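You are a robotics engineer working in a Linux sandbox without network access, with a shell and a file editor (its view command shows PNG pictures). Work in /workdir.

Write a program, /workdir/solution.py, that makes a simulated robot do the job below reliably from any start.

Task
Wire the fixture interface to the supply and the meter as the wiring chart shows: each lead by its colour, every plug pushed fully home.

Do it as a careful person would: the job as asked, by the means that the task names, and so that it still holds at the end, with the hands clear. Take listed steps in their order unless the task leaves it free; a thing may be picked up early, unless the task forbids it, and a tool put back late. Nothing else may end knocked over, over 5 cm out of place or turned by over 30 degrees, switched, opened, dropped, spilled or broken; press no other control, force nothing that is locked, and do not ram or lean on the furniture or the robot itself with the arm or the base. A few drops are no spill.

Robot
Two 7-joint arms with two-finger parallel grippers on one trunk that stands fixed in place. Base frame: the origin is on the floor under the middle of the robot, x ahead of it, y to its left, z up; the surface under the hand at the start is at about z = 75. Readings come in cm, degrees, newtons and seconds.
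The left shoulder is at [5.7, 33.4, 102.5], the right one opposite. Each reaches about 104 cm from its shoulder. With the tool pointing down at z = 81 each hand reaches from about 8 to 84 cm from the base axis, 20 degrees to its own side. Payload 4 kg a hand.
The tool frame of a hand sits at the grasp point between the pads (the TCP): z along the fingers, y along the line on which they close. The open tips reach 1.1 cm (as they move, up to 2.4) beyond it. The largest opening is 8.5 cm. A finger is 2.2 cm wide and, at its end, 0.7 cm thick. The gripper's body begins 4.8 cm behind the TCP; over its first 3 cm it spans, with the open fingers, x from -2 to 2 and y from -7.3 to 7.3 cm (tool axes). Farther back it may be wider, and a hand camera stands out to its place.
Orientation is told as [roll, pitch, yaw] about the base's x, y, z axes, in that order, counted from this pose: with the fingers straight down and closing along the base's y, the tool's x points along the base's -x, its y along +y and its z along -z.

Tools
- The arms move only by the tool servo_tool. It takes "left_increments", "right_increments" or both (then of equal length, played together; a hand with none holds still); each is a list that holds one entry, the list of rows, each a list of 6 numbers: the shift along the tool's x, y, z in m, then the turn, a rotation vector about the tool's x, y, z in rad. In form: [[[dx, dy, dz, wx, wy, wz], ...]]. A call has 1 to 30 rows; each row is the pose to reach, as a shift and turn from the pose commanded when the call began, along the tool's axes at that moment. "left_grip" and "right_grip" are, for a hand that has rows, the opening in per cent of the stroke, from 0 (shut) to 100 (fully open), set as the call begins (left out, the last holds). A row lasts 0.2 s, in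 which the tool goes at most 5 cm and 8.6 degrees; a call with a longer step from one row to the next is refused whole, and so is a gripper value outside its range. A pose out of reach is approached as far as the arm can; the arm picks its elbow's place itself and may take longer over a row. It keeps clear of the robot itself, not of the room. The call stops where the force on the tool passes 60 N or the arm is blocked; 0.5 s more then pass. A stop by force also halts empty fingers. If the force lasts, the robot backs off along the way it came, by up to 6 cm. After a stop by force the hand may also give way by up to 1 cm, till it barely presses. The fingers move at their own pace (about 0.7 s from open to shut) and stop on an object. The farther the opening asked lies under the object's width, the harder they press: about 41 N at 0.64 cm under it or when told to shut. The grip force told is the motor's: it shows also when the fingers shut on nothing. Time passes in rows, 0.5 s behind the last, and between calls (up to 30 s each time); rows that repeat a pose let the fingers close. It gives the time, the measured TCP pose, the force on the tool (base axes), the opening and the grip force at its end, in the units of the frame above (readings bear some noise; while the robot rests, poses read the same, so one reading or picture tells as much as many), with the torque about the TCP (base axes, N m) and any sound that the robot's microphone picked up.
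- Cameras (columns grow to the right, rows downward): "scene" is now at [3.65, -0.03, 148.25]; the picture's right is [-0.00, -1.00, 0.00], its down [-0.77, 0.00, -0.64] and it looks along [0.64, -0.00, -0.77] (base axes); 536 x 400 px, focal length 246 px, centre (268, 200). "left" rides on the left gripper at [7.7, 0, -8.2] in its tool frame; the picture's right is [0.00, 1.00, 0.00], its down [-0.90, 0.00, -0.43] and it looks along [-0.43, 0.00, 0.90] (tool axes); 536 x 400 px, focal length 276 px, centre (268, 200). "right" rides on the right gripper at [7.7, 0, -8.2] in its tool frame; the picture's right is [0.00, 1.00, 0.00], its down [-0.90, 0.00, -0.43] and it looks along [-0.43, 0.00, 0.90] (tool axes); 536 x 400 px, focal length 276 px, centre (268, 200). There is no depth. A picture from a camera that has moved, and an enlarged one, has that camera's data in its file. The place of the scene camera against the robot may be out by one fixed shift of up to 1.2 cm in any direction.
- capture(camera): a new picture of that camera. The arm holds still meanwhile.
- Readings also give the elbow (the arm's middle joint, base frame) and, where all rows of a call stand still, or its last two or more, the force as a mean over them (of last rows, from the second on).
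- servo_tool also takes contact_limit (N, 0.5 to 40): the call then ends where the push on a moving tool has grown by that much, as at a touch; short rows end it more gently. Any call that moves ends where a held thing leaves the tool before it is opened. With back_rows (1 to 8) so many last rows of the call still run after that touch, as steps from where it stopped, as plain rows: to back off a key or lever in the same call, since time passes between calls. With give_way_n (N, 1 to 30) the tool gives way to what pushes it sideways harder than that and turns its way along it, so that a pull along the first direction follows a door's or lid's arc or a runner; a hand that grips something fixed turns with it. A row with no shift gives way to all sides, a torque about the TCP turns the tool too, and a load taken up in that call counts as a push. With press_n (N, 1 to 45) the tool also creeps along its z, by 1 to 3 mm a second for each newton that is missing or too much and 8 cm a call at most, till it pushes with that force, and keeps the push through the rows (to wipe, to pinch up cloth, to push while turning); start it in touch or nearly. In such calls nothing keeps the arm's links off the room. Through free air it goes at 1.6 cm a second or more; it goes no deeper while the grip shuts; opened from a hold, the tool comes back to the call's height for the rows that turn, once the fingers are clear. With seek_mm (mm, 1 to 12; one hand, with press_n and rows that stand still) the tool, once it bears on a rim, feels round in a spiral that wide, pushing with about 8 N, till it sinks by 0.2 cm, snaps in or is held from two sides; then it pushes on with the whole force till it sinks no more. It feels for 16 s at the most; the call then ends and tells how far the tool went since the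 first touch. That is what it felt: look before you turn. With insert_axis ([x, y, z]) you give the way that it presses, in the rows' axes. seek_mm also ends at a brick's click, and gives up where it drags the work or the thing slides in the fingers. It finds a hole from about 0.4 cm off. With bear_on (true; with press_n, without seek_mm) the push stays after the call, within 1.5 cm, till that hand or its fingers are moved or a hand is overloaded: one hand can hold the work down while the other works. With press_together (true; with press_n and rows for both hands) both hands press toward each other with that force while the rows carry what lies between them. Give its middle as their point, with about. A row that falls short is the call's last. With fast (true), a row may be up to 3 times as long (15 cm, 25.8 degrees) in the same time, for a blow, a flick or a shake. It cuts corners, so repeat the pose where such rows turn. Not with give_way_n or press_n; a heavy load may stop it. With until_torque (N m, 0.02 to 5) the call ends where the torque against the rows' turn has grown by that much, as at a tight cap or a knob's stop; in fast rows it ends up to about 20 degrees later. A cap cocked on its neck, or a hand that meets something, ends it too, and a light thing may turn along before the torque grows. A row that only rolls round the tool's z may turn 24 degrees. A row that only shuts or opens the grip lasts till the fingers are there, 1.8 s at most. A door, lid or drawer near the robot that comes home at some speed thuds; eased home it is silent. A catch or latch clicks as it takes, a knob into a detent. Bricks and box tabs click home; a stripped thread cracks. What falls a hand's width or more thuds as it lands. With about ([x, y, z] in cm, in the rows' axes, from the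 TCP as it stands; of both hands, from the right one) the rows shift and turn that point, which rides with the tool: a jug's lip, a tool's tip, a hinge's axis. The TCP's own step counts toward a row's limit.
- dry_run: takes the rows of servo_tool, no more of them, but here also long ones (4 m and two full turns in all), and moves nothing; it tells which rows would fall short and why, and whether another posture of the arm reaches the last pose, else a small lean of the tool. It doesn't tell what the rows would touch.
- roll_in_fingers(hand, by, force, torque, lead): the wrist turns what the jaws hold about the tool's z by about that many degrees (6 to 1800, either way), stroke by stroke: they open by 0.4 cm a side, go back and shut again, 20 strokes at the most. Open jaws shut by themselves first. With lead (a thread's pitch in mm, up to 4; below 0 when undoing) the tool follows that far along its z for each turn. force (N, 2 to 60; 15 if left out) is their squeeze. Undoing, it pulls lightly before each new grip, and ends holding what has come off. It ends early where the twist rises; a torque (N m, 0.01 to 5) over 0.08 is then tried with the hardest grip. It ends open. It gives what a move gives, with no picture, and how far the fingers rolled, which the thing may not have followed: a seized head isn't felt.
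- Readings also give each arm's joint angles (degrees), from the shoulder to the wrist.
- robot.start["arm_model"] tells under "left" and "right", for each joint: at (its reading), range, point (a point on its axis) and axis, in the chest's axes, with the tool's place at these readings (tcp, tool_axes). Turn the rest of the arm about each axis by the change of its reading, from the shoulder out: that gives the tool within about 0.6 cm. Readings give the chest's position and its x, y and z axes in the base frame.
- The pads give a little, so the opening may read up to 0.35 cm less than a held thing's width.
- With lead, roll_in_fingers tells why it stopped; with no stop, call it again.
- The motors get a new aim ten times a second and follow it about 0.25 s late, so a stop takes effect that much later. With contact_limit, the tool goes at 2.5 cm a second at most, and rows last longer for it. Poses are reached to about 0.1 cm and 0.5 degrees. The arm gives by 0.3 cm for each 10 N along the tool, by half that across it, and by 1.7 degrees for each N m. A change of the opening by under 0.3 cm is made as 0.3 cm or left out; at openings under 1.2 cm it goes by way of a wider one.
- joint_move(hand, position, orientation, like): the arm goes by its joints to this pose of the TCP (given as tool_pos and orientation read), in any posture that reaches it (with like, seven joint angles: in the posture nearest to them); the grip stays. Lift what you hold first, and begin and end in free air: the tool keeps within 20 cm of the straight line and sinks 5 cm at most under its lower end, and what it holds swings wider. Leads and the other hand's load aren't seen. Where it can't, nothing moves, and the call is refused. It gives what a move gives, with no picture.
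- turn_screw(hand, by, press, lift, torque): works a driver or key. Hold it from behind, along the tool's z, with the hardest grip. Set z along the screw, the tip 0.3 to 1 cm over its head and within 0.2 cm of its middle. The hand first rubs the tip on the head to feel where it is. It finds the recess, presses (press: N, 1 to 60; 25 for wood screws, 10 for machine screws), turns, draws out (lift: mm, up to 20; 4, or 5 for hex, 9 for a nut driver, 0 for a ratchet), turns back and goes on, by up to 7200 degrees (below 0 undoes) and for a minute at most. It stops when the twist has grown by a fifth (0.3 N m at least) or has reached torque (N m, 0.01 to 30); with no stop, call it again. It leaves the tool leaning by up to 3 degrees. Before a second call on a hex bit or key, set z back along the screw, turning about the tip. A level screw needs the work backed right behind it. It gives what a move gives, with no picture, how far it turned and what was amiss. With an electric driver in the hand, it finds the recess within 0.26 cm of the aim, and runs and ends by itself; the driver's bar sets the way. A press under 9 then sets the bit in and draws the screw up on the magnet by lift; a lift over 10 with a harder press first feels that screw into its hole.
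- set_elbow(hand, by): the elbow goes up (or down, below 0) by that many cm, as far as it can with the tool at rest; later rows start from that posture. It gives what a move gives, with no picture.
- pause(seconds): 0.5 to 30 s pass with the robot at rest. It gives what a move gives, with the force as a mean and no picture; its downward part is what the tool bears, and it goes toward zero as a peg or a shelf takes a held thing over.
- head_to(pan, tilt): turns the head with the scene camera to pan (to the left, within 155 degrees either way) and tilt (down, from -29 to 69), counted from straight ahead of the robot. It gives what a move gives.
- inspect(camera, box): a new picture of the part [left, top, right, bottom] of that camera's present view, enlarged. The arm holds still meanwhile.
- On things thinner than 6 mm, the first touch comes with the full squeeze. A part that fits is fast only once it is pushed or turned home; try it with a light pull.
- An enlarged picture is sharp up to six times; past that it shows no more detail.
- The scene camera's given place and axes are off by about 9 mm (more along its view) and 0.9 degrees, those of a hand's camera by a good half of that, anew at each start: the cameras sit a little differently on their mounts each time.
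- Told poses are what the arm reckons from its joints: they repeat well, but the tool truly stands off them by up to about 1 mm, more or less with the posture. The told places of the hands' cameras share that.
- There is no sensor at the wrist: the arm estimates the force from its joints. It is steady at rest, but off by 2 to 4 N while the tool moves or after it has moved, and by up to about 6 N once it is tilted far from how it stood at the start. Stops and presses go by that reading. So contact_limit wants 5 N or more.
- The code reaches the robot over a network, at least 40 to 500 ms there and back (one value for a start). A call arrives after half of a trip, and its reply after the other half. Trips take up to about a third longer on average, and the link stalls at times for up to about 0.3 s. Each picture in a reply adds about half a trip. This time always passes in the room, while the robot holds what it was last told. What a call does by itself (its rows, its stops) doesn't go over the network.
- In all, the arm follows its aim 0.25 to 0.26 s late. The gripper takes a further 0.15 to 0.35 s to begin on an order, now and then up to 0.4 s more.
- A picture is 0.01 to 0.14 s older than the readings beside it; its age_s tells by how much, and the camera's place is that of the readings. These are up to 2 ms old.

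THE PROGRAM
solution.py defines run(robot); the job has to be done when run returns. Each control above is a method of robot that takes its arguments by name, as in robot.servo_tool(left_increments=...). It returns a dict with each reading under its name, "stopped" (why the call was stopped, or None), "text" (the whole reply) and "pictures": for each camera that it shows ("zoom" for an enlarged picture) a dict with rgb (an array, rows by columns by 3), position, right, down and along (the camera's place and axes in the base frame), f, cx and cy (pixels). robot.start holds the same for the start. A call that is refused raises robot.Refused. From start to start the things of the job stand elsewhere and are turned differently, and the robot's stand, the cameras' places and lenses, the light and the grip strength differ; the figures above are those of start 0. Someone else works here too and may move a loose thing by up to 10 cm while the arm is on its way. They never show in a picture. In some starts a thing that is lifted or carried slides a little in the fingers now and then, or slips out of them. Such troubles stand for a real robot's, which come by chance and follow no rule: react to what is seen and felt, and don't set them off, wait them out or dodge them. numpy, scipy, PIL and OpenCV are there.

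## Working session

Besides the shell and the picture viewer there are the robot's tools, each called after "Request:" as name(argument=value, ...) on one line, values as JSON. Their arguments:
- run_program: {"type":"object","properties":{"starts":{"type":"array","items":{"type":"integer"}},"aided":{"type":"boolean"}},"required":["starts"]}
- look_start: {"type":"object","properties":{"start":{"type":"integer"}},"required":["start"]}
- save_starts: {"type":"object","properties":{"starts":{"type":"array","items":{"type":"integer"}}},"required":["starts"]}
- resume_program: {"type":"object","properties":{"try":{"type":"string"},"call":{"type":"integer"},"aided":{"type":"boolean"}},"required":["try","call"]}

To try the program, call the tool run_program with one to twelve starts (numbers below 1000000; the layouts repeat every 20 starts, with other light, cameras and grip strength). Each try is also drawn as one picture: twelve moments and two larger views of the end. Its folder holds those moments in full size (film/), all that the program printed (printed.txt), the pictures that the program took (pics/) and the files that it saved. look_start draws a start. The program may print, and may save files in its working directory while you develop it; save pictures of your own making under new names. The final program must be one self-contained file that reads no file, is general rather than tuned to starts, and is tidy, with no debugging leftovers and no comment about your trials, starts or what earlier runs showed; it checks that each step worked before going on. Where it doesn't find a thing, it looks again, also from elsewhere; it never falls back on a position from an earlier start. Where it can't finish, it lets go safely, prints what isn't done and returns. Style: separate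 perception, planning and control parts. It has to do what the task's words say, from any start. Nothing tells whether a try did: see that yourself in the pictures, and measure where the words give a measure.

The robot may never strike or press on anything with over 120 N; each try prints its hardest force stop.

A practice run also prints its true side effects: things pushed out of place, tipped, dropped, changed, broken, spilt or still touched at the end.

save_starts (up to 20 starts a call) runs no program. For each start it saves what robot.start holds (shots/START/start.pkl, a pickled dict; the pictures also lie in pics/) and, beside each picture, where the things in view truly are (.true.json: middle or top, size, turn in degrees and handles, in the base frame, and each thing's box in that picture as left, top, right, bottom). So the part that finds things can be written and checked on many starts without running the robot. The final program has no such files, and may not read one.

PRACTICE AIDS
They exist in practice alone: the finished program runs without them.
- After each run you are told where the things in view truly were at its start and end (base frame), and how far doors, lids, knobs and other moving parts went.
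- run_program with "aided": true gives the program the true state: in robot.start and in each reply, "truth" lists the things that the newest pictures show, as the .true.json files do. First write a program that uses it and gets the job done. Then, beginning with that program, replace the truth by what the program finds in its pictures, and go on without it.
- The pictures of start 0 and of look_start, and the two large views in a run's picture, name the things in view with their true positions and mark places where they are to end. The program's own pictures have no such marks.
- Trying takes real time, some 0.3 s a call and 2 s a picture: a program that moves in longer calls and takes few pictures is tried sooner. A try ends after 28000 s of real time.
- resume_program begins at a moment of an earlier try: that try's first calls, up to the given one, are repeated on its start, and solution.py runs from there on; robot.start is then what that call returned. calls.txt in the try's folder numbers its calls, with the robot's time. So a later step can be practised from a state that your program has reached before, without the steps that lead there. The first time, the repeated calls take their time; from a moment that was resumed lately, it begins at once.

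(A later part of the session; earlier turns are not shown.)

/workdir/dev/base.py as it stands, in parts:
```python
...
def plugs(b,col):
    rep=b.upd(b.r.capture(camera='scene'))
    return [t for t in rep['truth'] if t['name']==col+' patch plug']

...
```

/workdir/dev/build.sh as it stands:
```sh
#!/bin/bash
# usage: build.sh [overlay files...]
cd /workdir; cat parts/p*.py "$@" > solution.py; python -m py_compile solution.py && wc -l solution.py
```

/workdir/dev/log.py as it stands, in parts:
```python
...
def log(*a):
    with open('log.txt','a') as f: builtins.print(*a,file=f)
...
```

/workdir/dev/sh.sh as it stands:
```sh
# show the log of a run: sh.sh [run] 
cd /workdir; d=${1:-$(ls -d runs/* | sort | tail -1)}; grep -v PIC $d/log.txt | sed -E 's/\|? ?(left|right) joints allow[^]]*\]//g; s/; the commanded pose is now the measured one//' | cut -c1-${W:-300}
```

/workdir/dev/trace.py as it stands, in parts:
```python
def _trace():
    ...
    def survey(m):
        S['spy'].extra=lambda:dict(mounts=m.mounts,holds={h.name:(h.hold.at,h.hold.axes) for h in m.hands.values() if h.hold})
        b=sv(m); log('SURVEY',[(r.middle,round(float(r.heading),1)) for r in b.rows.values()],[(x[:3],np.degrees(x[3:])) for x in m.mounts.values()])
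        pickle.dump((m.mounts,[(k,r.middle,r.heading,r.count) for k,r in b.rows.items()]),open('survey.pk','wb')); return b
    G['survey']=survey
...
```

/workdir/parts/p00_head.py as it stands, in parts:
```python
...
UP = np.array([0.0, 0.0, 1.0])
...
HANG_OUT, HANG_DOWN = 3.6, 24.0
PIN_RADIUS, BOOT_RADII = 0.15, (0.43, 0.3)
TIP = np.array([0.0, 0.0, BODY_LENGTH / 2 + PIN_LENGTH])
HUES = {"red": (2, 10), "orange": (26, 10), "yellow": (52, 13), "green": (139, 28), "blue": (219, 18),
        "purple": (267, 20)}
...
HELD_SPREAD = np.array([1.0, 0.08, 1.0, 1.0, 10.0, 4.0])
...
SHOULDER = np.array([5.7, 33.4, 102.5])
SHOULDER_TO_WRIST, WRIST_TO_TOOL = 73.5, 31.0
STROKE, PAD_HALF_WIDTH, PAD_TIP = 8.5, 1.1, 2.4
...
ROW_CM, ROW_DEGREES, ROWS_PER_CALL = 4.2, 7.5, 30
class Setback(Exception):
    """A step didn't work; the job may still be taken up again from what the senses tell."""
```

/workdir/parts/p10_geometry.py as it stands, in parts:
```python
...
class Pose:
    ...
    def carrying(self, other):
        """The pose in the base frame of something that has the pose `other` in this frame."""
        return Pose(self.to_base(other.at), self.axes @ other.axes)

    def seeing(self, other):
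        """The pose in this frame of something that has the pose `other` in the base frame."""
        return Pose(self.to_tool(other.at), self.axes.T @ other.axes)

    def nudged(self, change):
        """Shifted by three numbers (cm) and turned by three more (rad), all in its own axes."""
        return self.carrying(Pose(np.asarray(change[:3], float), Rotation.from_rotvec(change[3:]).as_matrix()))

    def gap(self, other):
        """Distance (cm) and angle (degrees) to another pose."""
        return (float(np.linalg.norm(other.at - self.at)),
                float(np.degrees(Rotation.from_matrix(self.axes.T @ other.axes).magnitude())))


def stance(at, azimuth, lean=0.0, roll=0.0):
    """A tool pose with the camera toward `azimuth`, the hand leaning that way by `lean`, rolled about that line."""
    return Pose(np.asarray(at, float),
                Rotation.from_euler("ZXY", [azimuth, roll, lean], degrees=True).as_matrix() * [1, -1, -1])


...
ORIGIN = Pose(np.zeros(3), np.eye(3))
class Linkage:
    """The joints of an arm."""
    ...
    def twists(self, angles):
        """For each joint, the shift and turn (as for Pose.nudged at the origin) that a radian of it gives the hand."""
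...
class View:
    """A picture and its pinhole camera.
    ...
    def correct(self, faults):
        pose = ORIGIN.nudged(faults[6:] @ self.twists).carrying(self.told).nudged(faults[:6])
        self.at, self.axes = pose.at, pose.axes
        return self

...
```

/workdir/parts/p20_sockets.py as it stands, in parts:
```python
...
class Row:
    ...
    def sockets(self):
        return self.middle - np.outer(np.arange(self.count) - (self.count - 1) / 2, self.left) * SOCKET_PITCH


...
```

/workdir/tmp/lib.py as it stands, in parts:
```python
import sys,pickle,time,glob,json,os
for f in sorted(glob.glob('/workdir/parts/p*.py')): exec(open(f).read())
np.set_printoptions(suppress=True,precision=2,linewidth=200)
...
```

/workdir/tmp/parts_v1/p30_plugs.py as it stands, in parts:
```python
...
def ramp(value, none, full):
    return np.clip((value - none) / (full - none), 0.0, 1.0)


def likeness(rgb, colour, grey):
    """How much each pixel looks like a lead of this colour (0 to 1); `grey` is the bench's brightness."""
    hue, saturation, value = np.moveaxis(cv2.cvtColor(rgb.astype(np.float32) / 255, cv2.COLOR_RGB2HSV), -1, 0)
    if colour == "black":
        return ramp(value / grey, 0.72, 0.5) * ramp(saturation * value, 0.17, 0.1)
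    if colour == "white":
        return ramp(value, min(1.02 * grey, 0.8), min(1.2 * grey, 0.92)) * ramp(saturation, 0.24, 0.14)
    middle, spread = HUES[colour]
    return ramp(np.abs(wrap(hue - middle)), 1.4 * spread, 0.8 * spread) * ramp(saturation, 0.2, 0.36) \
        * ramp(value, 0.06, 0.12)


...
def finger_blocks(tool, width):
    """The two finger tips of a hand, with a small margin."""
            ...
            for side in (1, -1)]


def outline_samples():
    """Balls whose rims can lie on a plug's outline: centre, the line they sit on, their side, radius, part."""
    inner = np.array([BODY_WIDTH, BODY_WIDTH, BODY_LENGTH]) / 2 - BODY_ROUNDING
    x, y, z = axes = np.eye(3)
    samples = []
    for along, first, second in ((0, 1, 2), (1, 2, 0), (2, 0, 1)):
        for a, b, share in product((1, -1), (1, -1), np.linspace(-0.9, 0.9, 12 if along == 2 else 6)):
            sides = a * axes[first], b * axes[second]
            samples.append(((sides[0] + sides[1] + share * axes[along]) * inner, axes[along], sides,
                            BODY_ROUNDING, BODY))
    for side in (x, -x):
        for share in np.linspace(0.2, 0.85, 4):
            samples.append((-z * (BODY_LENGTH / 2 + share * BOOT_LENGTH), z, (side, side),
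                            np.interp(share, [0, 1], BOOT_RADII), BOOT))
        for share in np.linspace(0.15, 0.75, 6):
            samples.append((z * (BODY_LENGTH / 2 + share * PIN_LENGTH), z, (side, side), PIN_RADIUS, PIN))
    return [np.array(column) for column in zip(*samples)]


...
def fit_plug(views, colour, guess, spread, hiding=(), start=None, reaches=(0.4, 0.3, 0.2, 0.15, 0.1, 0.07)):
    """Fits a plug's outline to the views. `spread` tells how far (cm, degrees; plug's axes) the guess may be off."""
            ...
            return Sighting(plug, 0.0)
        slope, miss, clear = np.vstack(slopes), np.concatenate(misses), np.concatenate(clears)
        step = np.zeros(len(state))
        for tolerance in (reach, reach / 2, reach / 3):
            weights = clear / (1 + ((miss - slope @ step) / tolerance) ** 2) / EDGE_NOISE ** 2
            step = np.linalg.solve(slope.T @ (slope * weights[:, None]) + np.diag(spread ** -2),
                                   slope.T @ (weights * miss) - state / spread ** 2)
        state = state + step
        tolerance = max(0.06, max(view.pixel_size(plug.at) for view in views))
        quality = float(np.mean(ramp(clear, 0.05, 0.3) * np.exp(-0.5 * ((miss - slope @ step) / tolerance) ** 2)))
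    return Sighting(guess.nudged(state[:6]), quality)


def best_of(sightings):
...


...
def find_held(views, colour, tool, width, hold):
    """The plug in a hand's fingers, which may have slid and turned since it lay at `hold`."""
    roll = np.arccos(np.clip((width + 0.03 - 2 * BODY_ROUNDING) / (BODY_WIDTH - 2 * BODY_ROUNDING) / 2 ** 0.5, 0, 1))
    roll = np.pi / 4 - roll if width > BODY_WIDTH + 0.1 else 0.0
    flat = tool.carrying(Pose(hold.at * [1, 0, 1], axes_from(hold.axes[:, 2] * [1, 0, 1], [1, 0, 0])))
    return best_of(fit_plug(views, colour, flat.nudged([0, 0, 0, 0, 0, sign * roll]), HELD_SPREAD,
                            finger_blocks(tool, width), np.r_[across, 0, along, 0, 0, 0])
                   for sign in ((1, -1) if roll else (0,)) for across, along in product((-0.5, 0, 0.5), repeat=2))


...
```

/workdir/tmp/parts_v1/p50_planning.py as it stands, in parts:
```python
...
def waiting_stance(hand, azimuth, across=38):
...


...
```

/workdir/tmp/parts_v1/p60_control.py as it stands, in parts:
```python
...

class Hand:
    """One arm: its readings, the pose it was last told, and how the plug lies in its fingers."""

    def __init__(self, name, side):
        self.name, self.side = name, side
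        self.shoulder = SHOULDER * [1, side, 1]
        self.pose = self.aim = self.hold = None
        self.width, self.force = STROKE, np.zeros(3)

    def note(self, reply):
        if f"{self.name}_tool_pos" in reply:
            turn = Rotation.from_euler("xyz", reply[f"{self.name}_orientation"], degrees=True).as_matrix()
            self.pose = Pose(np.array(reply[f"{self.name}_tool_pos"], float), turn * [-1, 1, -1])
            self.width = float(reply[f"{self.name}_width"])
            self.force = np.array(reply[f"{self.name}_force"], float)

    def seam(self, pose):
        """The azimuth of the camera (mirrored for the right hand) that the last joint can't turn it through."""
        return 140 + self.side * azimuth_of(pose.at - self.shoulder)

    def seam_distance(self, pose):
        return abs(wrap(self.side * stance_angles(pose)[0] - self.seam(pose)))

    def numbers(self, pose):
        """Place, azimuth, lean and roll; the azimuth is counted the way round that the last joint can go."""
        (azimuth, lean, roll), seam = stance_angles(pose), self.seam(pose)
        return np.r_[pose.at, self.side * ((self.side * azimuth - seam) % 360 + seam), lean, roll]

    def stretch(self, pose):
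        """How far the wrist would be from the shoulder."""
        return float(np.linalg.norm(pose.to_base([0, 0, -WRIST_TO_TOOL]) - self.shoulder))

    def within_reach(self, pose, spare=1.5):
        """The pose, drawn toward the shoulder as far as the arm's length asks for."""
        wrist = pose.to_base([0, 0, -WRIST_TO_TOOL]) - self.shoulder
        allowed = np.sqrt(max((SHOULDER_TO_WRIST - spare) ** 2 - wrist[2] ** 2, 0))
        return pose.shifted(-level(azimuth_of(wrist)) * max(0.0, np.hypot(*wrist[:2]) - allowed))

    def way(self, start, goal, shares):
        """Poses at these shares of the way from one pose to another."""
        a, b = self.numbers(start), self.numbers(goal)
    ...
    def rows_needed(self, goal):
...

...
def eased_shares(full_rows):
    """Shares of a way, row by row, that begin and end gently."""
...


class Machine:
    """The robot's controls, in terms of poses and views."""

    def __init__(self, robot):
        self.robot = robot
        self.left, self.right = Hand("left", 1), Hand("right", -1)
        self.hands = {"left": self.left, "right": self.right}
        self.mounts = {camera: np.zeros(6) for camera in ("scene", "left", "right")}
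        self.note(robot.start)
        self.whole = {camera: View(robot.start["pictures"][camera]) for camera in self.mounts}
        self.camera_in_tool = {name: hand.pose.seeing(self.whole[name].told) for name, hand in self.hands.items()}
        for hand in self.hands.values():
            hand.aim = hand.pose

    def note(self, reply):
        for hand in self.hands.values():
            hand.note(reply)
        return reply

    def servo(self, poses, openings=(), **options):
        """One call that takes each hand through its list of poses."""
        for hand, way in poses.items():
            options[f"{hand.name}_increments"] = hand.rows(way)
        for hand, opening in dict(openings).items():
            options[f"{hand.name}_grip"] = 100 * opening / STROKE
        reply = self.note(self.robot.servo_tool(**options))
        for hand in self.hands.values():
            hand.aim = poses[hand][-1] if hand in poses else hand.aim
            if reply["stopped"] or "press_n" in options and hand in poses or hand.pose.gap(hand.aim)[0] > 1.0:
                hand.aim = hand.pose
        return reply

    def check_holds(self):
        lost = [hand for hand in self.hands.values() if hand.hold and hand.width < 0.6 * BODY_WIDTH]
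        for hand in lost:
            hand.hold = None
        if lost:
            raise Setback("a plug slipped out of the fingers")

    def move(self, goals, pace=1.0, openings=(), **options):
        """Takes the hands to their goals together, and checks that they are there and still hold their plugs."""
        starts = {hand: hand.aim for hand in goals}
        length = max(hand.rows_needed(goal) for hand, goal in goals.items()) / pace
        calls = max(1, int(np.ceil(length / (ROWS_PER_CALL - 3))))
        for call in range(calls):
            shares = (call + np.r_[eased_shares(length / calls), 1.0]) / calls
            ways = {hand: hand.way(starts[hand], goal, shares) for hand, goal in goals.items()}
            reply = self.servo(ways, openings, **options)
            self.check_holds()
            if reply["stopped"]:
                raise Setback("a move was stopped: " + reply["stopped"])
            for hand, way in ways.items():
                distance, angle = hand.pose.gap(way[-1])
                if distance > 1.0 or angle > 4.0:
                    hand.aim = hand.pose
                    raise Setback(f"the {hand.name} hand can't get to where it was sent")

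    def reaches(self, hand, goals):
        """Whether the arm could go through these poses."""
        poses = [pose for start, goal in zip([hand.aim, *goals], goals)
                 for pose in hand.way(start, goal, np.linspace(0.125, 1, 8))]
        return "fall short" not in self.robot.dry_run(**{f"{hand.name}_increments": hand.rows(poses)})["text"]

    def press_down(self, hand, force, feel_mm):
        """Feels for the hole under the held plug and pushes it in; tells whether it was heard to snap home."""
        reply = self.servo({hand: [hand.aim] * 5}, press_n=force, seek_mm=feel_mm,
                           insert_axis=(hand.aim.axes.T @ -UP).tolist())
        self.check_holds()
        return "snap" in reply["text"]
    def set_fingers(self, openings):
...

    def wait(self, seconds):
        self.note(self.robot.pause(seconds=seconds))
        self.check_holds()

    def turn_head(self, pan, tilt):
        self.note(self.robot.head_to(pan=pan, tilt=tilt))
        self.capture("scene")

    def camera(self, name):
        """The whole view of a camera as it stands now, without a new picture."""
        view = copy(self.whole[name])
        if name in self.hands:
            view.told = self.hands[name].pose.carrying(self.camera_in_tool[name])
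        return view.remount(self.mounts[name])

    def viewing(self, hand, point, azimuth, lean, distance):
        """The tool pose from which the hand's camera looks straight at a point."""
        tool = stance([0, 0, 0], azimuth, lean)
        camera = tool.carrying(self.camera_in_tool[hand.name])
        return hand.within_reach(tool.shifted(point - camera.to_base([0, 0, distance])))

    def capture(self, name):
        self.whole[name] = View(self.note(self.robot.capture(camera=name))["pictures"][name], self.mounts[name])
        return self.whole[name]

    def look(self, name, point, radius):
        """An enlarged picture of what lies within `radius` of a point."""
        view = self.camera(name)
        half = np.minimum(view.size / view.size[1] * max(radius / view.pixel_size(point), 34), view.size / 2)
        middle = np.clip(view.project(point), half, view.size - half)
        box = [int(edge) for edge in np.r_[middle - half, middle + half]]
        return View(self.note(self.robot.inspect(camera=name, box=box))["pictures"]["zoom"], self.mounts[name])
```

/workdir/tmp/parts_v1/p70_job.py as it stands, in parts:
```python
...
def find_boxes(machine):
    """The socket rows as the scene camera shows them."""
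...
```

View /workdir/tmp/a.png

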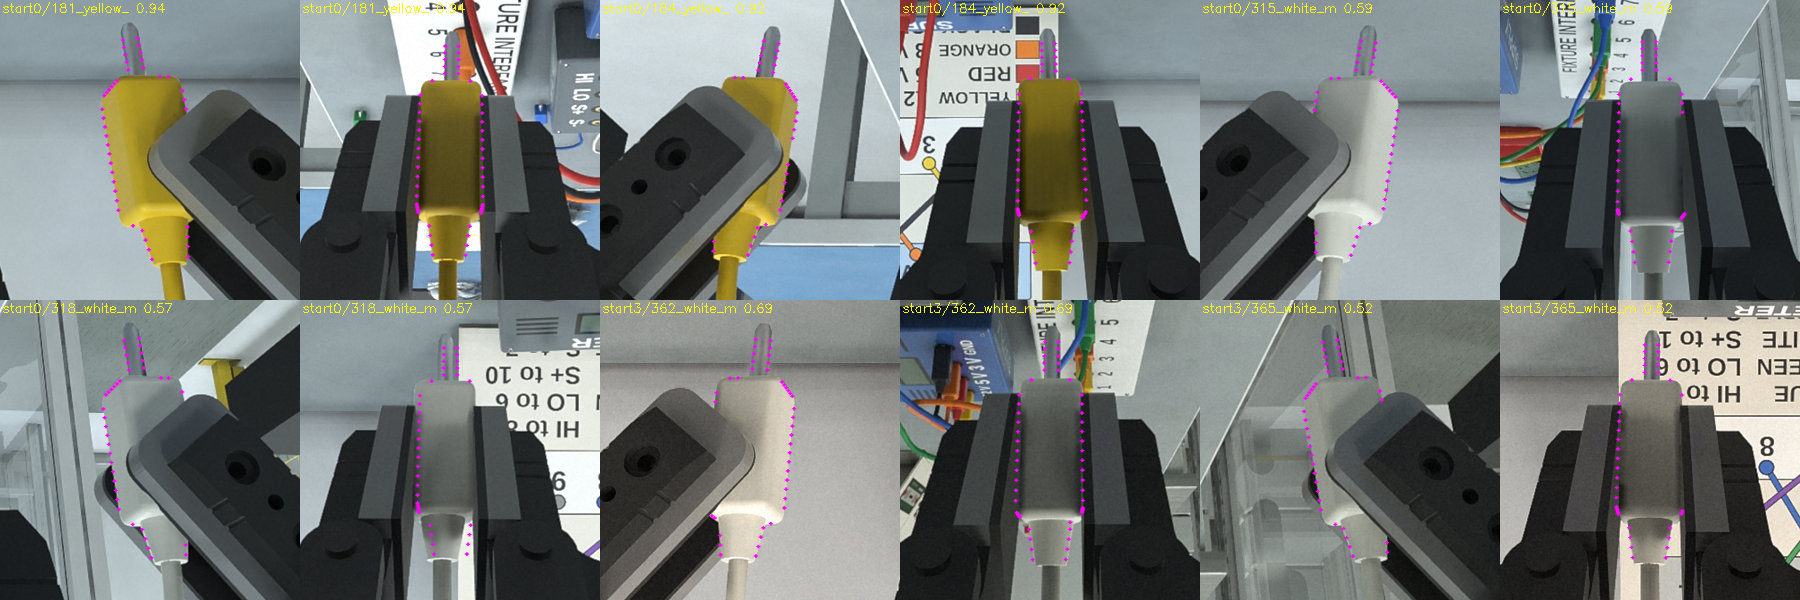

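```bash
cd /workdir && cat > tmp/ed.py <<'E'
def sub(p,old,new):
    p='/workdir/parts/'+p if '/' not in p else p
    s=open(p).read(); assert s.count(old)==1,(p,old,s.count(old)); open(p,'w').write(s.replace(old,new))
def between(p,a,b,new):
    p='/workdir/parts/'+p if '/' not in p else p
    s=open(p).read(); i=s.index(a); j=s.index(b,i) if b else len(s); open(p,'w').write(s[:i]+new+s[j:])
H,G,S,P,C,PL,CT,J='p00_head.py p10_geometry.py p20_sockets.py p30_plugs.py p40_chart.py p50_planning.py p60_control.py p70_job.py'.split()
E
python - <<'E'
exec(open('/workdir/tmp/ed.py').read())
sub(H,'PIN_RADIUS, BOOT_RADII = 0.15','PIN_RADIUS, BOOT_RADII = 0.17')
sub(P,'''    if colour == "white":
        match = np.maximum(match, 0.6 * likeness(strip, colour, 0.6 * grey))
    inside, outside = (match[:, :-8] + match[:, 1:-7]) / 2, (match[:, 8:] + match[:, 7:-1]) / 2
''','''    shaded = match if colour in HUES else np.maximum(match, 0.6 * ramp(np.ptp(strip, axis=-1), 45, 25))
    inside, outside = (shaded[:, :-8] + shaded[:, 1:-7]) / 2, (match[:, 8:] + match[:, 7:-1]) / 2
''')
sub(P,'tolerance = max(0.06, max(view','tolerance = max(0.045, max(view')
sub(P,'''    return best_of(fit_plug(views, colour, flat.nudged([0, 0, 0, 0, 0, sign * roll]), HELD_SPREAD,
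                            finger_blocks(tool, width), np.r_[across, 0, along, 0, 0, 0])
                   for sign in ((1, -1) if roll else (0,)) for across, along in product((-0.5, 0, 0.5), repeat=2))
''','''    fingers = finger_blocks(tool, width)
    rough = best_of(fit_plug(views, colour, flat.nudged([0, 0, 0, 0, 0, sign * roll]), HELD_SPREAD, fingers,
                             np.r_[across, 0, along, 0, np.radians(turn), 0])
                    for sign, across, along, turn in
                    product((1, -1) if roll else (0,), (-0.5, 0, 0.5), (-0.5, 0, 0.5), (-10, 0, 10)))
    return best_of(fit_plug(views, colour, rough.pose, HELD_SPREAD, fingers,
                            np.r_[across, 0, 0, 0, np.radians(turn), 0], (0.1, 0.1, 0.07))
                   for across, turn in product(np.linspace(-0.3, 0.3, 7), (-4, 0, 4)))
''')
E
python tmp/t7.py 'start2|white'
```

```text
('start0', 'black') 2 mean [-0.02 -0.1  -0.02  0.46  0.83] sd [0.   0.01 0.02 0.29 0.  ] max [0.02 0.12 0.03 0.74] qmin 0.83
('start0', 'other') 12 mean [-0.01 -0.1   0.    0.08  0.92] sd [0.05 0.04 0.02 0.61 0.03] max [0.1  0.18 0.04 1.34] qmin 0.87
('start0', 'white') 2 mean [ nan  nan  nan  nan 0.78] sd [ nan  nan  nan  nan 0.07] max [nan nan nan nan] qmin 0.71
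('start2', 'black') 24 mean [-0.01  0.03  0.06 -0.65  0.81] sd [0.08 0.03 0.04 0.86 0.06] max [0.32 0.09 0.11 2.7 ] qmin 0.67
('start3', 'black') 2 mean [ 0.03 -0.09 -0.01 -0.39  0.84] sd [0.04 0.06 0.07 0.11 0.02] max [0.07 0.16 0.07 0.5 ] qmin 0.81
('start3', 'other') 34 mean [ 0.02 -0.1   0.01 -0.19  0.93] sd [0.05 0.03 0.04 0.22 0.03] max [0.09 0.14 0.06 0.48] qmin 0.87
('start3', 'white') 3 mean [ nan  nan  nan  nan 0.78] sd [ nan  nan  nan  nan 0.04] max [nan nan nan nan] qmin 0.76
('start4', 'black') 2 mean [ 0.02 -0.04 -0.04  0.45  0.86] sd [0.05 0.02 0.01 0.04 0.03] max [0.07 0.06 0.05 0.49] qmin 0.83
('start4', 'other') 10 mean [-0.   -0.01 -0.02  0.    0.89] sd [0.02 0.04 0.02 0.38 0.03] max [0.03 0.07 0.04 0.57] qmin 0.85
0.42s each
```

View /workdir/tmp/a.png

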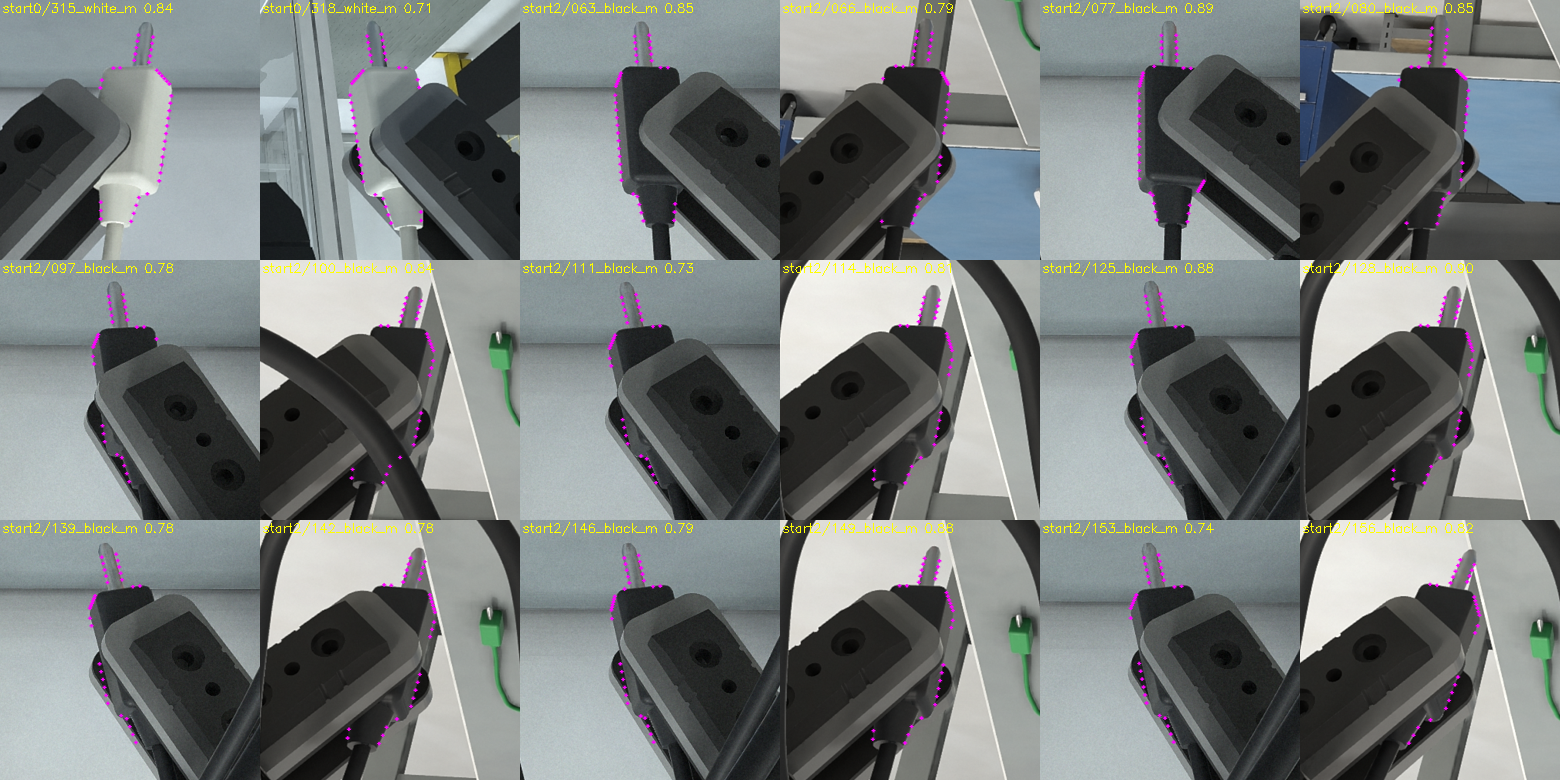

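```bash
cd /workdir && python - <<'E'
exec(open('/workdir/tmp/ed.py').read())
sub(P,'np.linspace(0.15, 0.75, 6)','np.linspace(0.2, 0.85, 9)')
between(CT,'class Hand:','    def seam(','''class Hand:
    """One arm: its readings, the pose it was last told, and how the plug lies in its fingers."""

    def __init__(self, start, name, side):
        self.name, self.side, self.linkage = name, side, Linkage(start, name)
        self.shoulder = SHOULDER * [1, side, 1]
        self.zero_errors = np.zeros(7)
        self.note(start)
        self.told_aim, self.hold = self.told, None

    def note(self, reply):
        if f"{self.name}_tool_pos" in reply:
            turn = Rotation.from_euler("xyz", reply[f"{self.name}_orientation"], degrees=True).as_matrix()
            self.told = Pose(np.array(reply[f"{self.name}_tool_pos"], float), turn * [-1, 1, -1])
            self.width = float(reply[f"{self.name}_width"])
            self.twists = self.linkage.twists(np.array(reply[f"{self.name}_joint angles"], float))

    def corrected(self, told):
        return ORIGIN.nudged(self.zero_errors @ self.twists).carrying(told)

    @property
    def pose(self):
        return self.corrected(self.told)

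    @property
    def aim(self):
        return self.corrected(self.told_aim)

    @property
    def plug(self):
        return self.pose.carrying(self.hold)

''')
between(CT,'class Machine:','    def check_holds','''class Machine:
    """The robot's controls, in terms of poses and views."""

    def __init__(self, robot):
        self.robot = robot
        self.left, self.right = Hand(robot.start, "left", 1), Hand(robot.start, "right", -1)
        self.hands = {"left": self.left, "right": self.right}
        self.faults = {camera: np.zeros(13) for camera in ("scene", "left", "right")}
        self.whole = {camera: self.view(camera, robot.start["pictures"][camera]) for camera in self.faults}
        self.camera_in_tool = {name: hand.told.seeing(self.whole[name].told) for name, hand in self.hands.items()}

    def allow_for(self, faults):
        self.faults = faults
        for name, hand in self.hands.items():
            hand.zero_errors = faults[name][6:]

    def call(self, control, **arguments):
        try:
            reply = getattr(self.robot, control)(**arguments)
        except self.robot.Refused as refusal:
            raise Setback(f"{control} was refused: {refusal}") from refusal
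        for hand in self.hands.values():
            hand.note(reply)
        return reply

    def servo(self, poses, openings=(), **options):
        """One call that takes each hand through its list of poses."""
        told_aims = {hand: hand.told_aim.carrying(hand.aim.seeing(way[-1])) for hand, way in poses.items()}
        for hand, way in poses.items():
            options[f"{hand.name}_increments"] = hand.rows(way)
        for hand, opening in dict(openings).items():
            options[f"{hand.name}_grip"] = min(100.0, 100 * opening / STROKE)
        reply = self.call("servo_tool", **options)
        for hand in self.hands.values():
            hand.told_aim = told_aims.get(hand, hand.told_aim)
            if reply["stopped"] and hand in poses or hand.told.gap(hand.told_aim)[0] > 1.0:
                hand.told_aim = hand.told
        return reply

''')
between(CT,'    def move(','    def reaches(','''    def move(self, goals, pace=1.0, openings=(), **options):
        """Takes the hands to their goals together, and checks that they are there and still hold their plugs."""
        starts = {hand: hand.aim for hand in goals}
        length = max(hand.rows_needed(goal) for hand, goal in goals.items()) / pace
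        calls = max(1, int(np.ceil(length / (ROWS_PER_CALL - 3))))
        for call in range(calls):
            shares = (call + np.r_[eased_shares(length / calls), 1.0]) / calls
            ways = {hand: hand.way(starts[hand], goal, shares) for hand, goal in goals.items()}
            reply = self.servo(ways, openings, **options)
            self.check_holds()
            if reply["stopped"]:
                raise Setback("a move was stopped: " + reply["stopped"])
            for hand, way in ways.items():
                distance, angle = hand.pose.gap(way[-1])
                if distance > 1.0 or angle > 4.0:
                    hand.told_aim = hand.told
                    raise Setback(f"the {hand.name} hand can't get to where it was sent")

    def unwind(self, hand, goal):
        """Takes a hand to an upright pose by its joints, which leaves the arm in its plain posture."""
        last_joint = hand.seam(goal) + 220 - hand.side * hand.numbers(goal)[3]
        orientation = Rotation.from_matrix(goal.axes * [-1, 1, -1]).as_euler("xyz", degrees=True)
        self.call("joint_move", hand=hand.name, position=goal.at.tolist(), orientation=orientation.tolist(),
                  like=[*PLAIN_POSTURE, float(np.clip(last_joint, -170, 170))])
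        hand.told_aim = hand.told
        if hand.pose.gap(goal)[0] > 2.0:
            raise Setback(f"the {hand.name} arm can't be put in its plain posture")

''')
s=open('/workdir/parts/'+CT).read()
s=s.replace('''self.robot.dry_run(**{f"{hand.name}_increments": hand.rows(poses)})''','''self.call("dry_run", **{f"{hand.name}_increments": hand.rows(poses)})''')
s=s.replace('self.note(self.robot.pause(seconds=seconds))','self.call("pause", seconds=seconds)').replace('self.note(self.robot.head_to(pan=pan, tilt=tilt))','self.call("head_to", pan=pan, tilt=tilt)')
open('/workdir/parts/'+CT,'w').write(s)
sub(CT,'''        self.check_holds()
        return "snap"''','''        hand.told_aim = hand.told
        self.check_holds()
        return "snap"''')
between(CT,'    def camera(','    def viewing(','''    def view(self, name, picture):
        return View(picture, self.faults[name], *([self.hands[name].twists] if name in self.hands else []))

    def camera(self, name):
        """The whole view of a camera as it stands now, without a new picture."""
        view = copy(self.whole[name])
        if name in self.hands:
            view.told, view.twists = self.hands[name].told.carrying(self.camera_in_tool[name]), self.hands[name].twists
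        return view.correct(self.faults[name])

''')
sub(CT,'View(self.note(self.robot.capture(camera=name))["pictures"][name], self.mounts[name])','self.view(name, self.call("capture", camera=name)["pictures"][name])')
sub(CT,'View(self.note(self.robot.inspect(camera=name, box=box))["pictures"]["zoom"], self.mounts[name])','self.view(name, self.call("inspect", camera=name, box=box)["pictures"]["zoom"])')
sub(H,'SHOULDER_TO_WRIST,','PLAIN_POSTURE = (-15.0, 12.0, -15.0, 85.0, 2.0, 85.0)\nSHOULDER_TO_WRIST,')
E
cat > dev/e8.py <<'E'
def dev_run(robot):
    m=Machine(robot)
    for h in m.hands.values():
        for az in (230,450,270):
            try: m.unwind(h,waiting_stance(h,az)); log(h.name,az,robot.last['time'],robot.last[h.name+'_joint angles'],robot.last[h.name+'_elbow'])
            except Setback as e: log('SETBACK',e)
    m.set_fingers({h:0 for h in m.hands.values()}); log('GRIP',robot.last['left_gripper_force'],robot.last['right_gripper_force'])
    rows=find_boxes(m); h=m.left; row=rows['supply']; p=row.sockets()[0]+row.left*6+row.back*2-UP*1.5
    m.move({h:stance(p+UP*20,450,20)}); m.move({h:stance(p,450,20)})
    try: m.move({h:stance(p-row.left*5,450,20)},pace=.1,contact_limit=30)
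    except Setback as e: log('SETBACK',e)
    m.move({h:stance(p+UP*20,450,20)}); log(rows['supply'],find_boxes(m)['supply']); m.turn_head(90,-20)
E
sed -i 's/mounts=m.mounts/mounts=m.faults/; s/for x in m.mounts.values()/for x in m.faults.values()/; s/pickle.dump((m.mounts/pickle.dump((m.faults/' dev/trace.py; dev/build.sh dev/log.py dev/e8.py dev/trace.py
```

```text
1398 solution.py
```

Request:
run_program(starts=[1,14], aided=true)

```text
start 1: the program ran to its end; ended at 95 s after 23 calls; force stops 0; side effects: none; picture: runs/021_start1/film.png
truly, at the start (base frame, cm): yellow patch lead middle [62.7, 39.6, 75.3]; yellow patch plug middle [57.3, 32.4, 75.6], turned 156.0 degrees; yellow patch plug middle [61.1, 30.8, 75.6], turned 160.0 degrees; red patch lead middle [41.6, 40.3, 75.3]; red patch plug middle [39.0, 31.8, 75.6], turned 177.0 degrees; red patch plug middle [43.2, 31.5, 75.6], turned 177.0 degrees; orange patch lead middle [68.7, 39.1, 75.4]; orange patch plug middle [67.6, 30.2, 75.6], turned -175.0 degrees; orange patch plug middle [71.7, 30.7, 75.6], turned -172.0 degrees; black patch lead middle [49.9, 36.8, 75.3]; black patch plug middle [48.4, 28.0, 75.6], turned -177.0 degrees; black patch plug middle [52.6, 28.2, 75.6], turned -177.0 degrees; blue patch lead middle [58.3, -31.5, 75.3]; blue patch plug middle [58.1, -22.6, 75.6], turned -12.0 degrees; blue patch plug middle [62.2, -23.5, 75.6], turned -12.0 degrees; green patch lead middle [40.8, -32.9, 75.3]
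truly, at the end (base frame, cm): yellow patch lead middle [62.7, 39.6, 75.3]; yellow patch plug middle [57.3, 32.4, 75.6], turned 156.0 degrees; yellow patch plug middle [61.1, 30.8, 75.6], turned 160.0 degrees; red patch lead middle [41.6, 40.3, 75.3]; red patch plug middle [39.0, 31.8, 75.6], turned 177.0 degrees; red patch plug middle [43.2, 31.5, 75.6], turned 177.0 degrees; orange patch lead middle [68.7, 39.1, 75.4]; orange patch plug middle [67.6, 30.2, 75.6], turned -175.0 degrees; orange patch plug middle [71.7, 30.7, 75.6], turned -172.0 degrees; black patch lead middle [49.9, 36.8, 75.3]; black patch plug middle [48.4, 28.0, 75.6], turned -177.0 degrees; black patch plug middle [52.6, 28.2, 75.6], turned -177.0 degrees; blue patch lead middle [58.3, -31.5, 75.3]; blue patch plug middle [58.1, -22.6, 75.6], turned -12.0 degrees; blue patch plug middle [62.2, -23.5, 75.6], turned -12.0 degrees; green patch lead middle [40.8, -32.9, 75.3]

start 14: the program ran to its end; ended at 87 s after 23 calls; force stops 0; side effects: none; picture: runs/021_start14/film.png
truly, at the start (base frame, cm): yellow patch lead middle [62.1, 36.1, 75.3]; yellow patch plug middle [58.1, 28.1, 75.6], turned 167.0 degrees; yellow patch plug middle [62.1, 27.2, 75.6], turned 167.0 degrees; red patch lead middle [36.5, 32.3, 75.3]; red patch plug middle [38.5, 23.6, 75.6], turned -153.0 degrees; red patch plug middle [42.3, 25.5, 75.6], turned -153.0 degrees; orange patch lead middle [69.5, 35.7, 75.3]; orange patch plug middle [66.0, 27.5, 75.6], turned 171.0 degrees; orange patch plug middle [70.1, 26.8, 75.6], turned 171.0 degrees; black patch lead middle [53.1, 35.4, 75.3]; black patch plug middle [49.1, 27.4, 75.6], turned 167.0 degrees; black patch plug middle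 [53.2, 26.5, 75.6], turned 167.0 degrees; blue patch lead middle [59.7, -37.1, 75.3]; blue patch plug middle [56.0, -28.9, 75.6], turned 10.0 degrees; blue patch plug middle [60.1, -28.2, 75.6], turned 10.0 degrees; green patch lead middle [39.2, -25.8, 75.3]
truly, at the end (base frame, cm): yellow patch lead middle [62.1, 36.1, 75.3]; yellow patch plug middle [58.1, 28.1, 75.6], turned 167.0 degrees; yellow patch plug middle [62.1, 27.2, 75.6], turned 167.0 degrees; red patch lead middle [36.5, 32.3, 75.3]; red patch plug middle [38.5, 23.6, 75.6], turned -153.0 degrees; red patch plug middle [42.3, 25.5, 75.6], turned -153.0 degrees; orange patch lead middle [69.5, 35.7, 75.3]; orange patch plug middle [66.0, 27.5, 75.6], turned 171.0 degrees; orange patch plug middle [70.1, 26.8, 75.6], turned 171.0 degrees; black patch lead middle [53.1, 35.4, 75.3]; black patch plug middle [49.1, 27.4, 75.6], turned 167.0 degrees; black patch plug middle [53.2, 26.5, 75.6], turned 167.0 degrees; blue patch lead middle [59.7, -37.1, 75.3]; blue patch plug middle [56.0, -28.9, 75.6], turned 10.0 degrees; blue patch plug middle [60.1, -28.2, 75.6], turned 10.0 degrees; green patch lead middle [39.2, -25.8, 75.3]
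```

```bash
cd /workdir && for s in 1 14; do W=250 dev/sh.sh runs/021_start$s | grep -v head_; done
```

```text
1 joint t 15.2 r4 {'hand': 'left', 'position': [44.0, 38.0, 110.0], 'orientation': [0.0, 0.0, 49.999999999999986], 'like': [-15.0, 12.0, -15.0, 85.0, 2.0, 85.0, 136.84867228829353]} 
left 230 15.2 [-17.1, 10.1, -11.5, 85.5, 1.9, 84.6, 135.4] [12.82, 35.7, 143.89]
2 joint t 27.0 r9 {'hand': 'left', 'position': [44.0, 38.0, 110.0], 'orientation': [0.0, 0.0, -90.0], 'like': [-15.0, 12.0, -15.0, 85.0, 2.0, 85.0, -83.15132771170647]} 
left 450 27.0 [-16.2, 10.1, -10.3, 85.6, 1.7, 84.5, -84.0] [12.8, 35.51, 143.92]
3 joint t 36.8 r12 {'hand': 'left', 'position': [44.0, 38.0, 110.0], 'orientation': [0.0, 0.0, 89.99999999999999], 'like': [-15.0, 12.0, -15.0, 85.0, 2.0, 85.0, 96.84867228829353]} 
left 270 36.8 [-20.6, 10.3, -15.9, 85.5, 2.8, 84.4, 94.5] [12.7, 36.1, 143.91]
4 joint t 38.8 r13 {'hand': 'right', 'position': [44.0, -38.0, 110.0], 'orientation': [0.0, 0.0, -49.999999999999986], 'like': [-15.0, 12.0, -15.0, 85.0, 2.0, 85.0, 136.84867228829353]} 
right 230 38.8 [-18.3, 9.8, -12.7, 85.8, 2.1, 84.3, 135.6] [12.5, -35.71, 144.01]
5 joint t 50.6 r16 {'hand': 'right', 'position': [44.0, -38.0, 110.0], 'orientation': [0.0, 0.0, 90.00000000000001], 'like': [-15.0, 12.0, -15.0, 85.0, 2.0, 85.0, -83.15132771170647]} 
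right 450 50.6 [-16.8, 9.9, -11.0, 85.8, 1.9, 84.2, -84.2] [12.7, -35.61, 144.0]
6 joint t 60.4 r20 {'hand': 'right', 'position': [44.0, -38.0, 110.0], 'orientation': [0.0, 0.0, -89.99999999999999], 'like': [-15.0, 12.0, -15.0, 85.0, 2.0, 85.0, 96.84867228829353]} 
right 270 60.4 [-19.3, 10.4, -14.5, 85.4, 2.7, 84.7, 94.8] [12.79, -36.0, 143.9]
7 servo t 62.4 r20 {'left_grip': 0.0, 'right_grip': 0.0} L [44.02,38.03,110.03] [-0.2,0.0,89.9] F[-0.2,0.0,2.6] w0.0 J[-20,10,-15,85,2,84,94] R [44.02,-37.99,109.98] [-0.1,-0.1,-90.0] F[-1.1,-0.3,-1.1] w0.0 J[-19,10,-14,85,2,84,94] 
GRIP 24.3 23.8
8 servo t 64.7 r21  L [43.97,37.99,109.96] [0.0,0.0,49.7] F[0.2,2.5,1.6] w0.0 J[-21,10,-17,85,3,84,134] R [44.04,-38.05,110.0] [0.1,-0.1,-50.0] F[0.7,0.2,-1.6] w0.0 J[-23,10,-19,85,3,84,134] 
12 servo t 70.6 r25  L [53.75,31.34,104.12] [0.2,-10.3,159.9] F[-1.3,2.4,2.5] w0.0 J[3,31,0,65,2,92,16]
13 servo t 74.7 r27  L [63.37,24.67,98.21] [-0.4,-20.0,-90.1] F[-1.6,1.0,0.2] w0.0 J[5,40,16,64,-30,81,-76]
14 servo t 77.0 r28  L [63.34,24.67,78.18] [-0.3,-20.0,-90.2] F[-0.9,-1.0,1.4] w0.0 J[4,53,12,77,-36,57,-64]
15 servo t 80.1 r29 {'contact_limit': 30} L [63.76,22.59,78.22] [-0.1,-18.5,-89.2] F[-0.4,1.2,-1.8] w0.0 J[7,53,13,77,-36,56,-68] | stopped in row 13 (left hand): the force on the tool changed by as much as was asked; the commanded pose now lies on t
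SETBACK a move was stopped: stopped in row 13 (left hand): the force on the tool changed by as much as was asked; the commanded pose now lies on the row's line, as far along as the tool got
16 servo t 82.3 r30  L [63.57,24.85,98.37] [0.2,-19.8,-90.0] F[0.5,1.0,2.5] w0.0 J[5,40,16,64,-30,80,-76]
17 servo t 86.5 r32  L [53.78,31.41,104.17] [0.1,-10.2,160.1] F[-0.5,3.1,0.4] w0.0 J[2,31,-1,65,3,92,15] R [44.0,-38.03,110.02] [0.1,-0.1,-50.1] F[0.4,-0.9,-0.3] w0.0 J[-23,10,-19,85,3,84,134] 
18 servo t 90.7 r34  L [44.07,38.1,110.02] [-0.1,0.1,49.8] F[0.0,2.3,1.4] w0.0 J[-23,10,-19,85,3,84,134] R [44.01,-38.03,110.02] [0.1,-0.1,-50.1] F[-0.2,-0.5,0.4] w0.0 J[-23,10,-19,85,3,84,134] 
Row(middle=array([62.15, 13.61, 79.8 ]), heading=3.21800307624558, count=4) Row(middle=array([62.22, 12.44, 79.8 ]), heading=-0.00978326677682162, count=4)
1 joint t 7.5 r2 {'hand': 'left', 'position': [44.0, 38.0, 110.0], 'orientation': [0.0, 0.0, 49.999999999999986], 'like': [-15.0, 12.0, -15.0, 85.0, 2.0, 85.0, 136.84867228829353]} 
left 230 7.5 [-16.2, 10.0, -10.5, 85.7, 1.8, 84.3, 135.6] [12.7, 35.51, 143.9]
2 joint t 19.2 r6 {'hand': 'left', 'position': [44.0, 38.0, 110.0], 'orientation': [0.0, 0.0, -90.0], 'like': [-15.0, 12.0, -15.0, 85.0, 2.0, 85.0, -83.15132771170647]} 
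left 450 19.2 [-14.1, 9.7, -7.8, 85.9, 1.2, 84.3, -83.5] [12.7, 35.18, 143.99]
3 joint t 29.0 r9 {'hand': 'left', 'position': [44.0, 38.0, 110.0], 'orientation': [0.0, 0.0, 89.99999999999999], 'like': [-15.0, 12.0, -15.0, 85.0, 2.0, 85.0, 96.84867228829353]} 
left 270 29.0 [-18.4, 10.1, -13.1, 85.6, 2.3, 84.4, 95.1] [12.71, 35.81, 143.9]
4 joint t 31.2 r10 {'hand': 'right', 'position': [44.0, -38.0, 110.0], 'orientation': [0.0, 0.0, -49.999999999999986], 'like': [-15.0, 12.0, -15.0, 85.0, 2.0, 85.0, 136.84867228829353]} 
right 230 31.2 [-18.3, 10.1, -12.9, 85.6, 2.1, 84.5, 135.1] [12.68, -35.8, 143.91]
5 joint t 43.0 r14 {'hand': 'right', 'position': [44.0, -38.0, 110.0], 'orientation': [0.0, 0.0, 90.00000000000001], 'like': [-15.0, 12.0, -15.0, 85.0, 2.0, 85.0, -83.15132771170647]} 
right 450 43.0 [-15.9, 9.9, -10.2, 85.8, 1.8, 84.3, -84.0] [12.7, -35.51, 143.88]
6 joint t 52.8 r17 {'hand': 'right', 'position': [44.0, -38.0, 110.0], 'orientation': [0.0, 0.0, -89.99999999999999], 'like': [-15.0, 12.0, -15.0, 85.0, 2.0, 85.0, 96.84867228829353]} 
right 270 52.8 [-18.7, 10.1, -13.7, 85.6, 2.6, 84.4, 94.8] [12.7, -35.8, 143.88]
7 servo t 55.0 r18 {'left_grip': 0.0, 'right_grip': 0.0} L [44.01,38.02,110.04] [-0.2,0.0,90.2] F[-0.5,-0.4,1.3] w0.0 J[-18,10,-13,85,2,84,95] R [44.01,-38.01,110.02] [0.1,0.1,-90.0] F[0.4,0.6,-0.4] w0.0 J[-18,10,-13,85,2,84,95] 
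GRIP 21.2 24.3
8 servo t 57.4 r19  L [44.02,37.99,110.02] [0.0,0.1,50.0] F[-0.2,-0.5,-0.3] w0.0 J[-22,10,-17,85,3,84,134] R [43.99,-38.01,110.0] [0.0,0.3,-50.1] F[0.4,2.4,0.4] w0.0 J[-22,10,-18,85,3,84,134] 
12 servo t 63.3 r22  L [53.49,28.48,104.06] [0.1,-10.1,159.6] F[-0.1,-0.7,0.2] w0.0 J[5,31,-1,66,2,92,13]
13 servo t 67.5 r24  L [62.95,18.96,98.23] [-0.2,-19.8,-90.1] F[-1.3,0.2,0.6] w0.0 J[11,39,15,65,-30,78,-82]
14 servo t 69.7 r25  L [62.82,18.96,78.19] [-0.2,-19.8,-90.1] F[-0.1,-0.3,2.0] w0.0 J[9,52,11,79,-36,54,-69]
15 servo t 72.5 r26 {'contact_limit': 30} L [63.07,17.79,78.23] [-0.3,-18.0,-89.2] F[-0.5,-1.2,0.2] w0.0 J[12,52,12,78,-35,53,-73] | stopped in row 11 (left hand): the force on the tool changed by as much as was asked; the commanded pose now lies on 
SETBACK a move was stopped: stopped in row 11 (left hand): the force on the tool changed by as much as was asked; the commanded pose now lies on the row's line, as far along as the tool got
16 servo t 74.7 r27  L [62.96,19.06,98.27] [-0.1,-20.0,-90.0] F[-0.3,-0.2,0.8] w0.0 J[10,39,15,65,-30,78,-82]
17 servo t 78.9 r29  L [53.47,28.55,104.11] [0.2,-10.2,160.0] F[0.4,-0.5,-0.2] w0.0 J[5,31,-2,65,3,92,12] R [43.99,-38.04,110.0] [0.0,0.3,-50.1] F[1.4,1.2,0.0] w0.0 J[-22,10,-18,85,3,84,134] 
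18 servo t 83.1 r30  L [44.01,38.06,109.96] [-0.2,0.2,49.9] F[-0.2,-0.9,0.0] w0.0 J[-23,10,-19,85,3,84,134] R [43.99,-38.04,110.0] [0.0,0.3,-50.1] F[0.5,1.9,0.1] w0.0 J[-22,10,-18,85,3,84,134] 
Row(middle=array([61.05,  7.92, 79.8 ]), heading=0.27745694621013683, count=4) Row(middle=array([61.14,  7.29, 79.8 ]), heading=0.15995968999581578, count=4)
```

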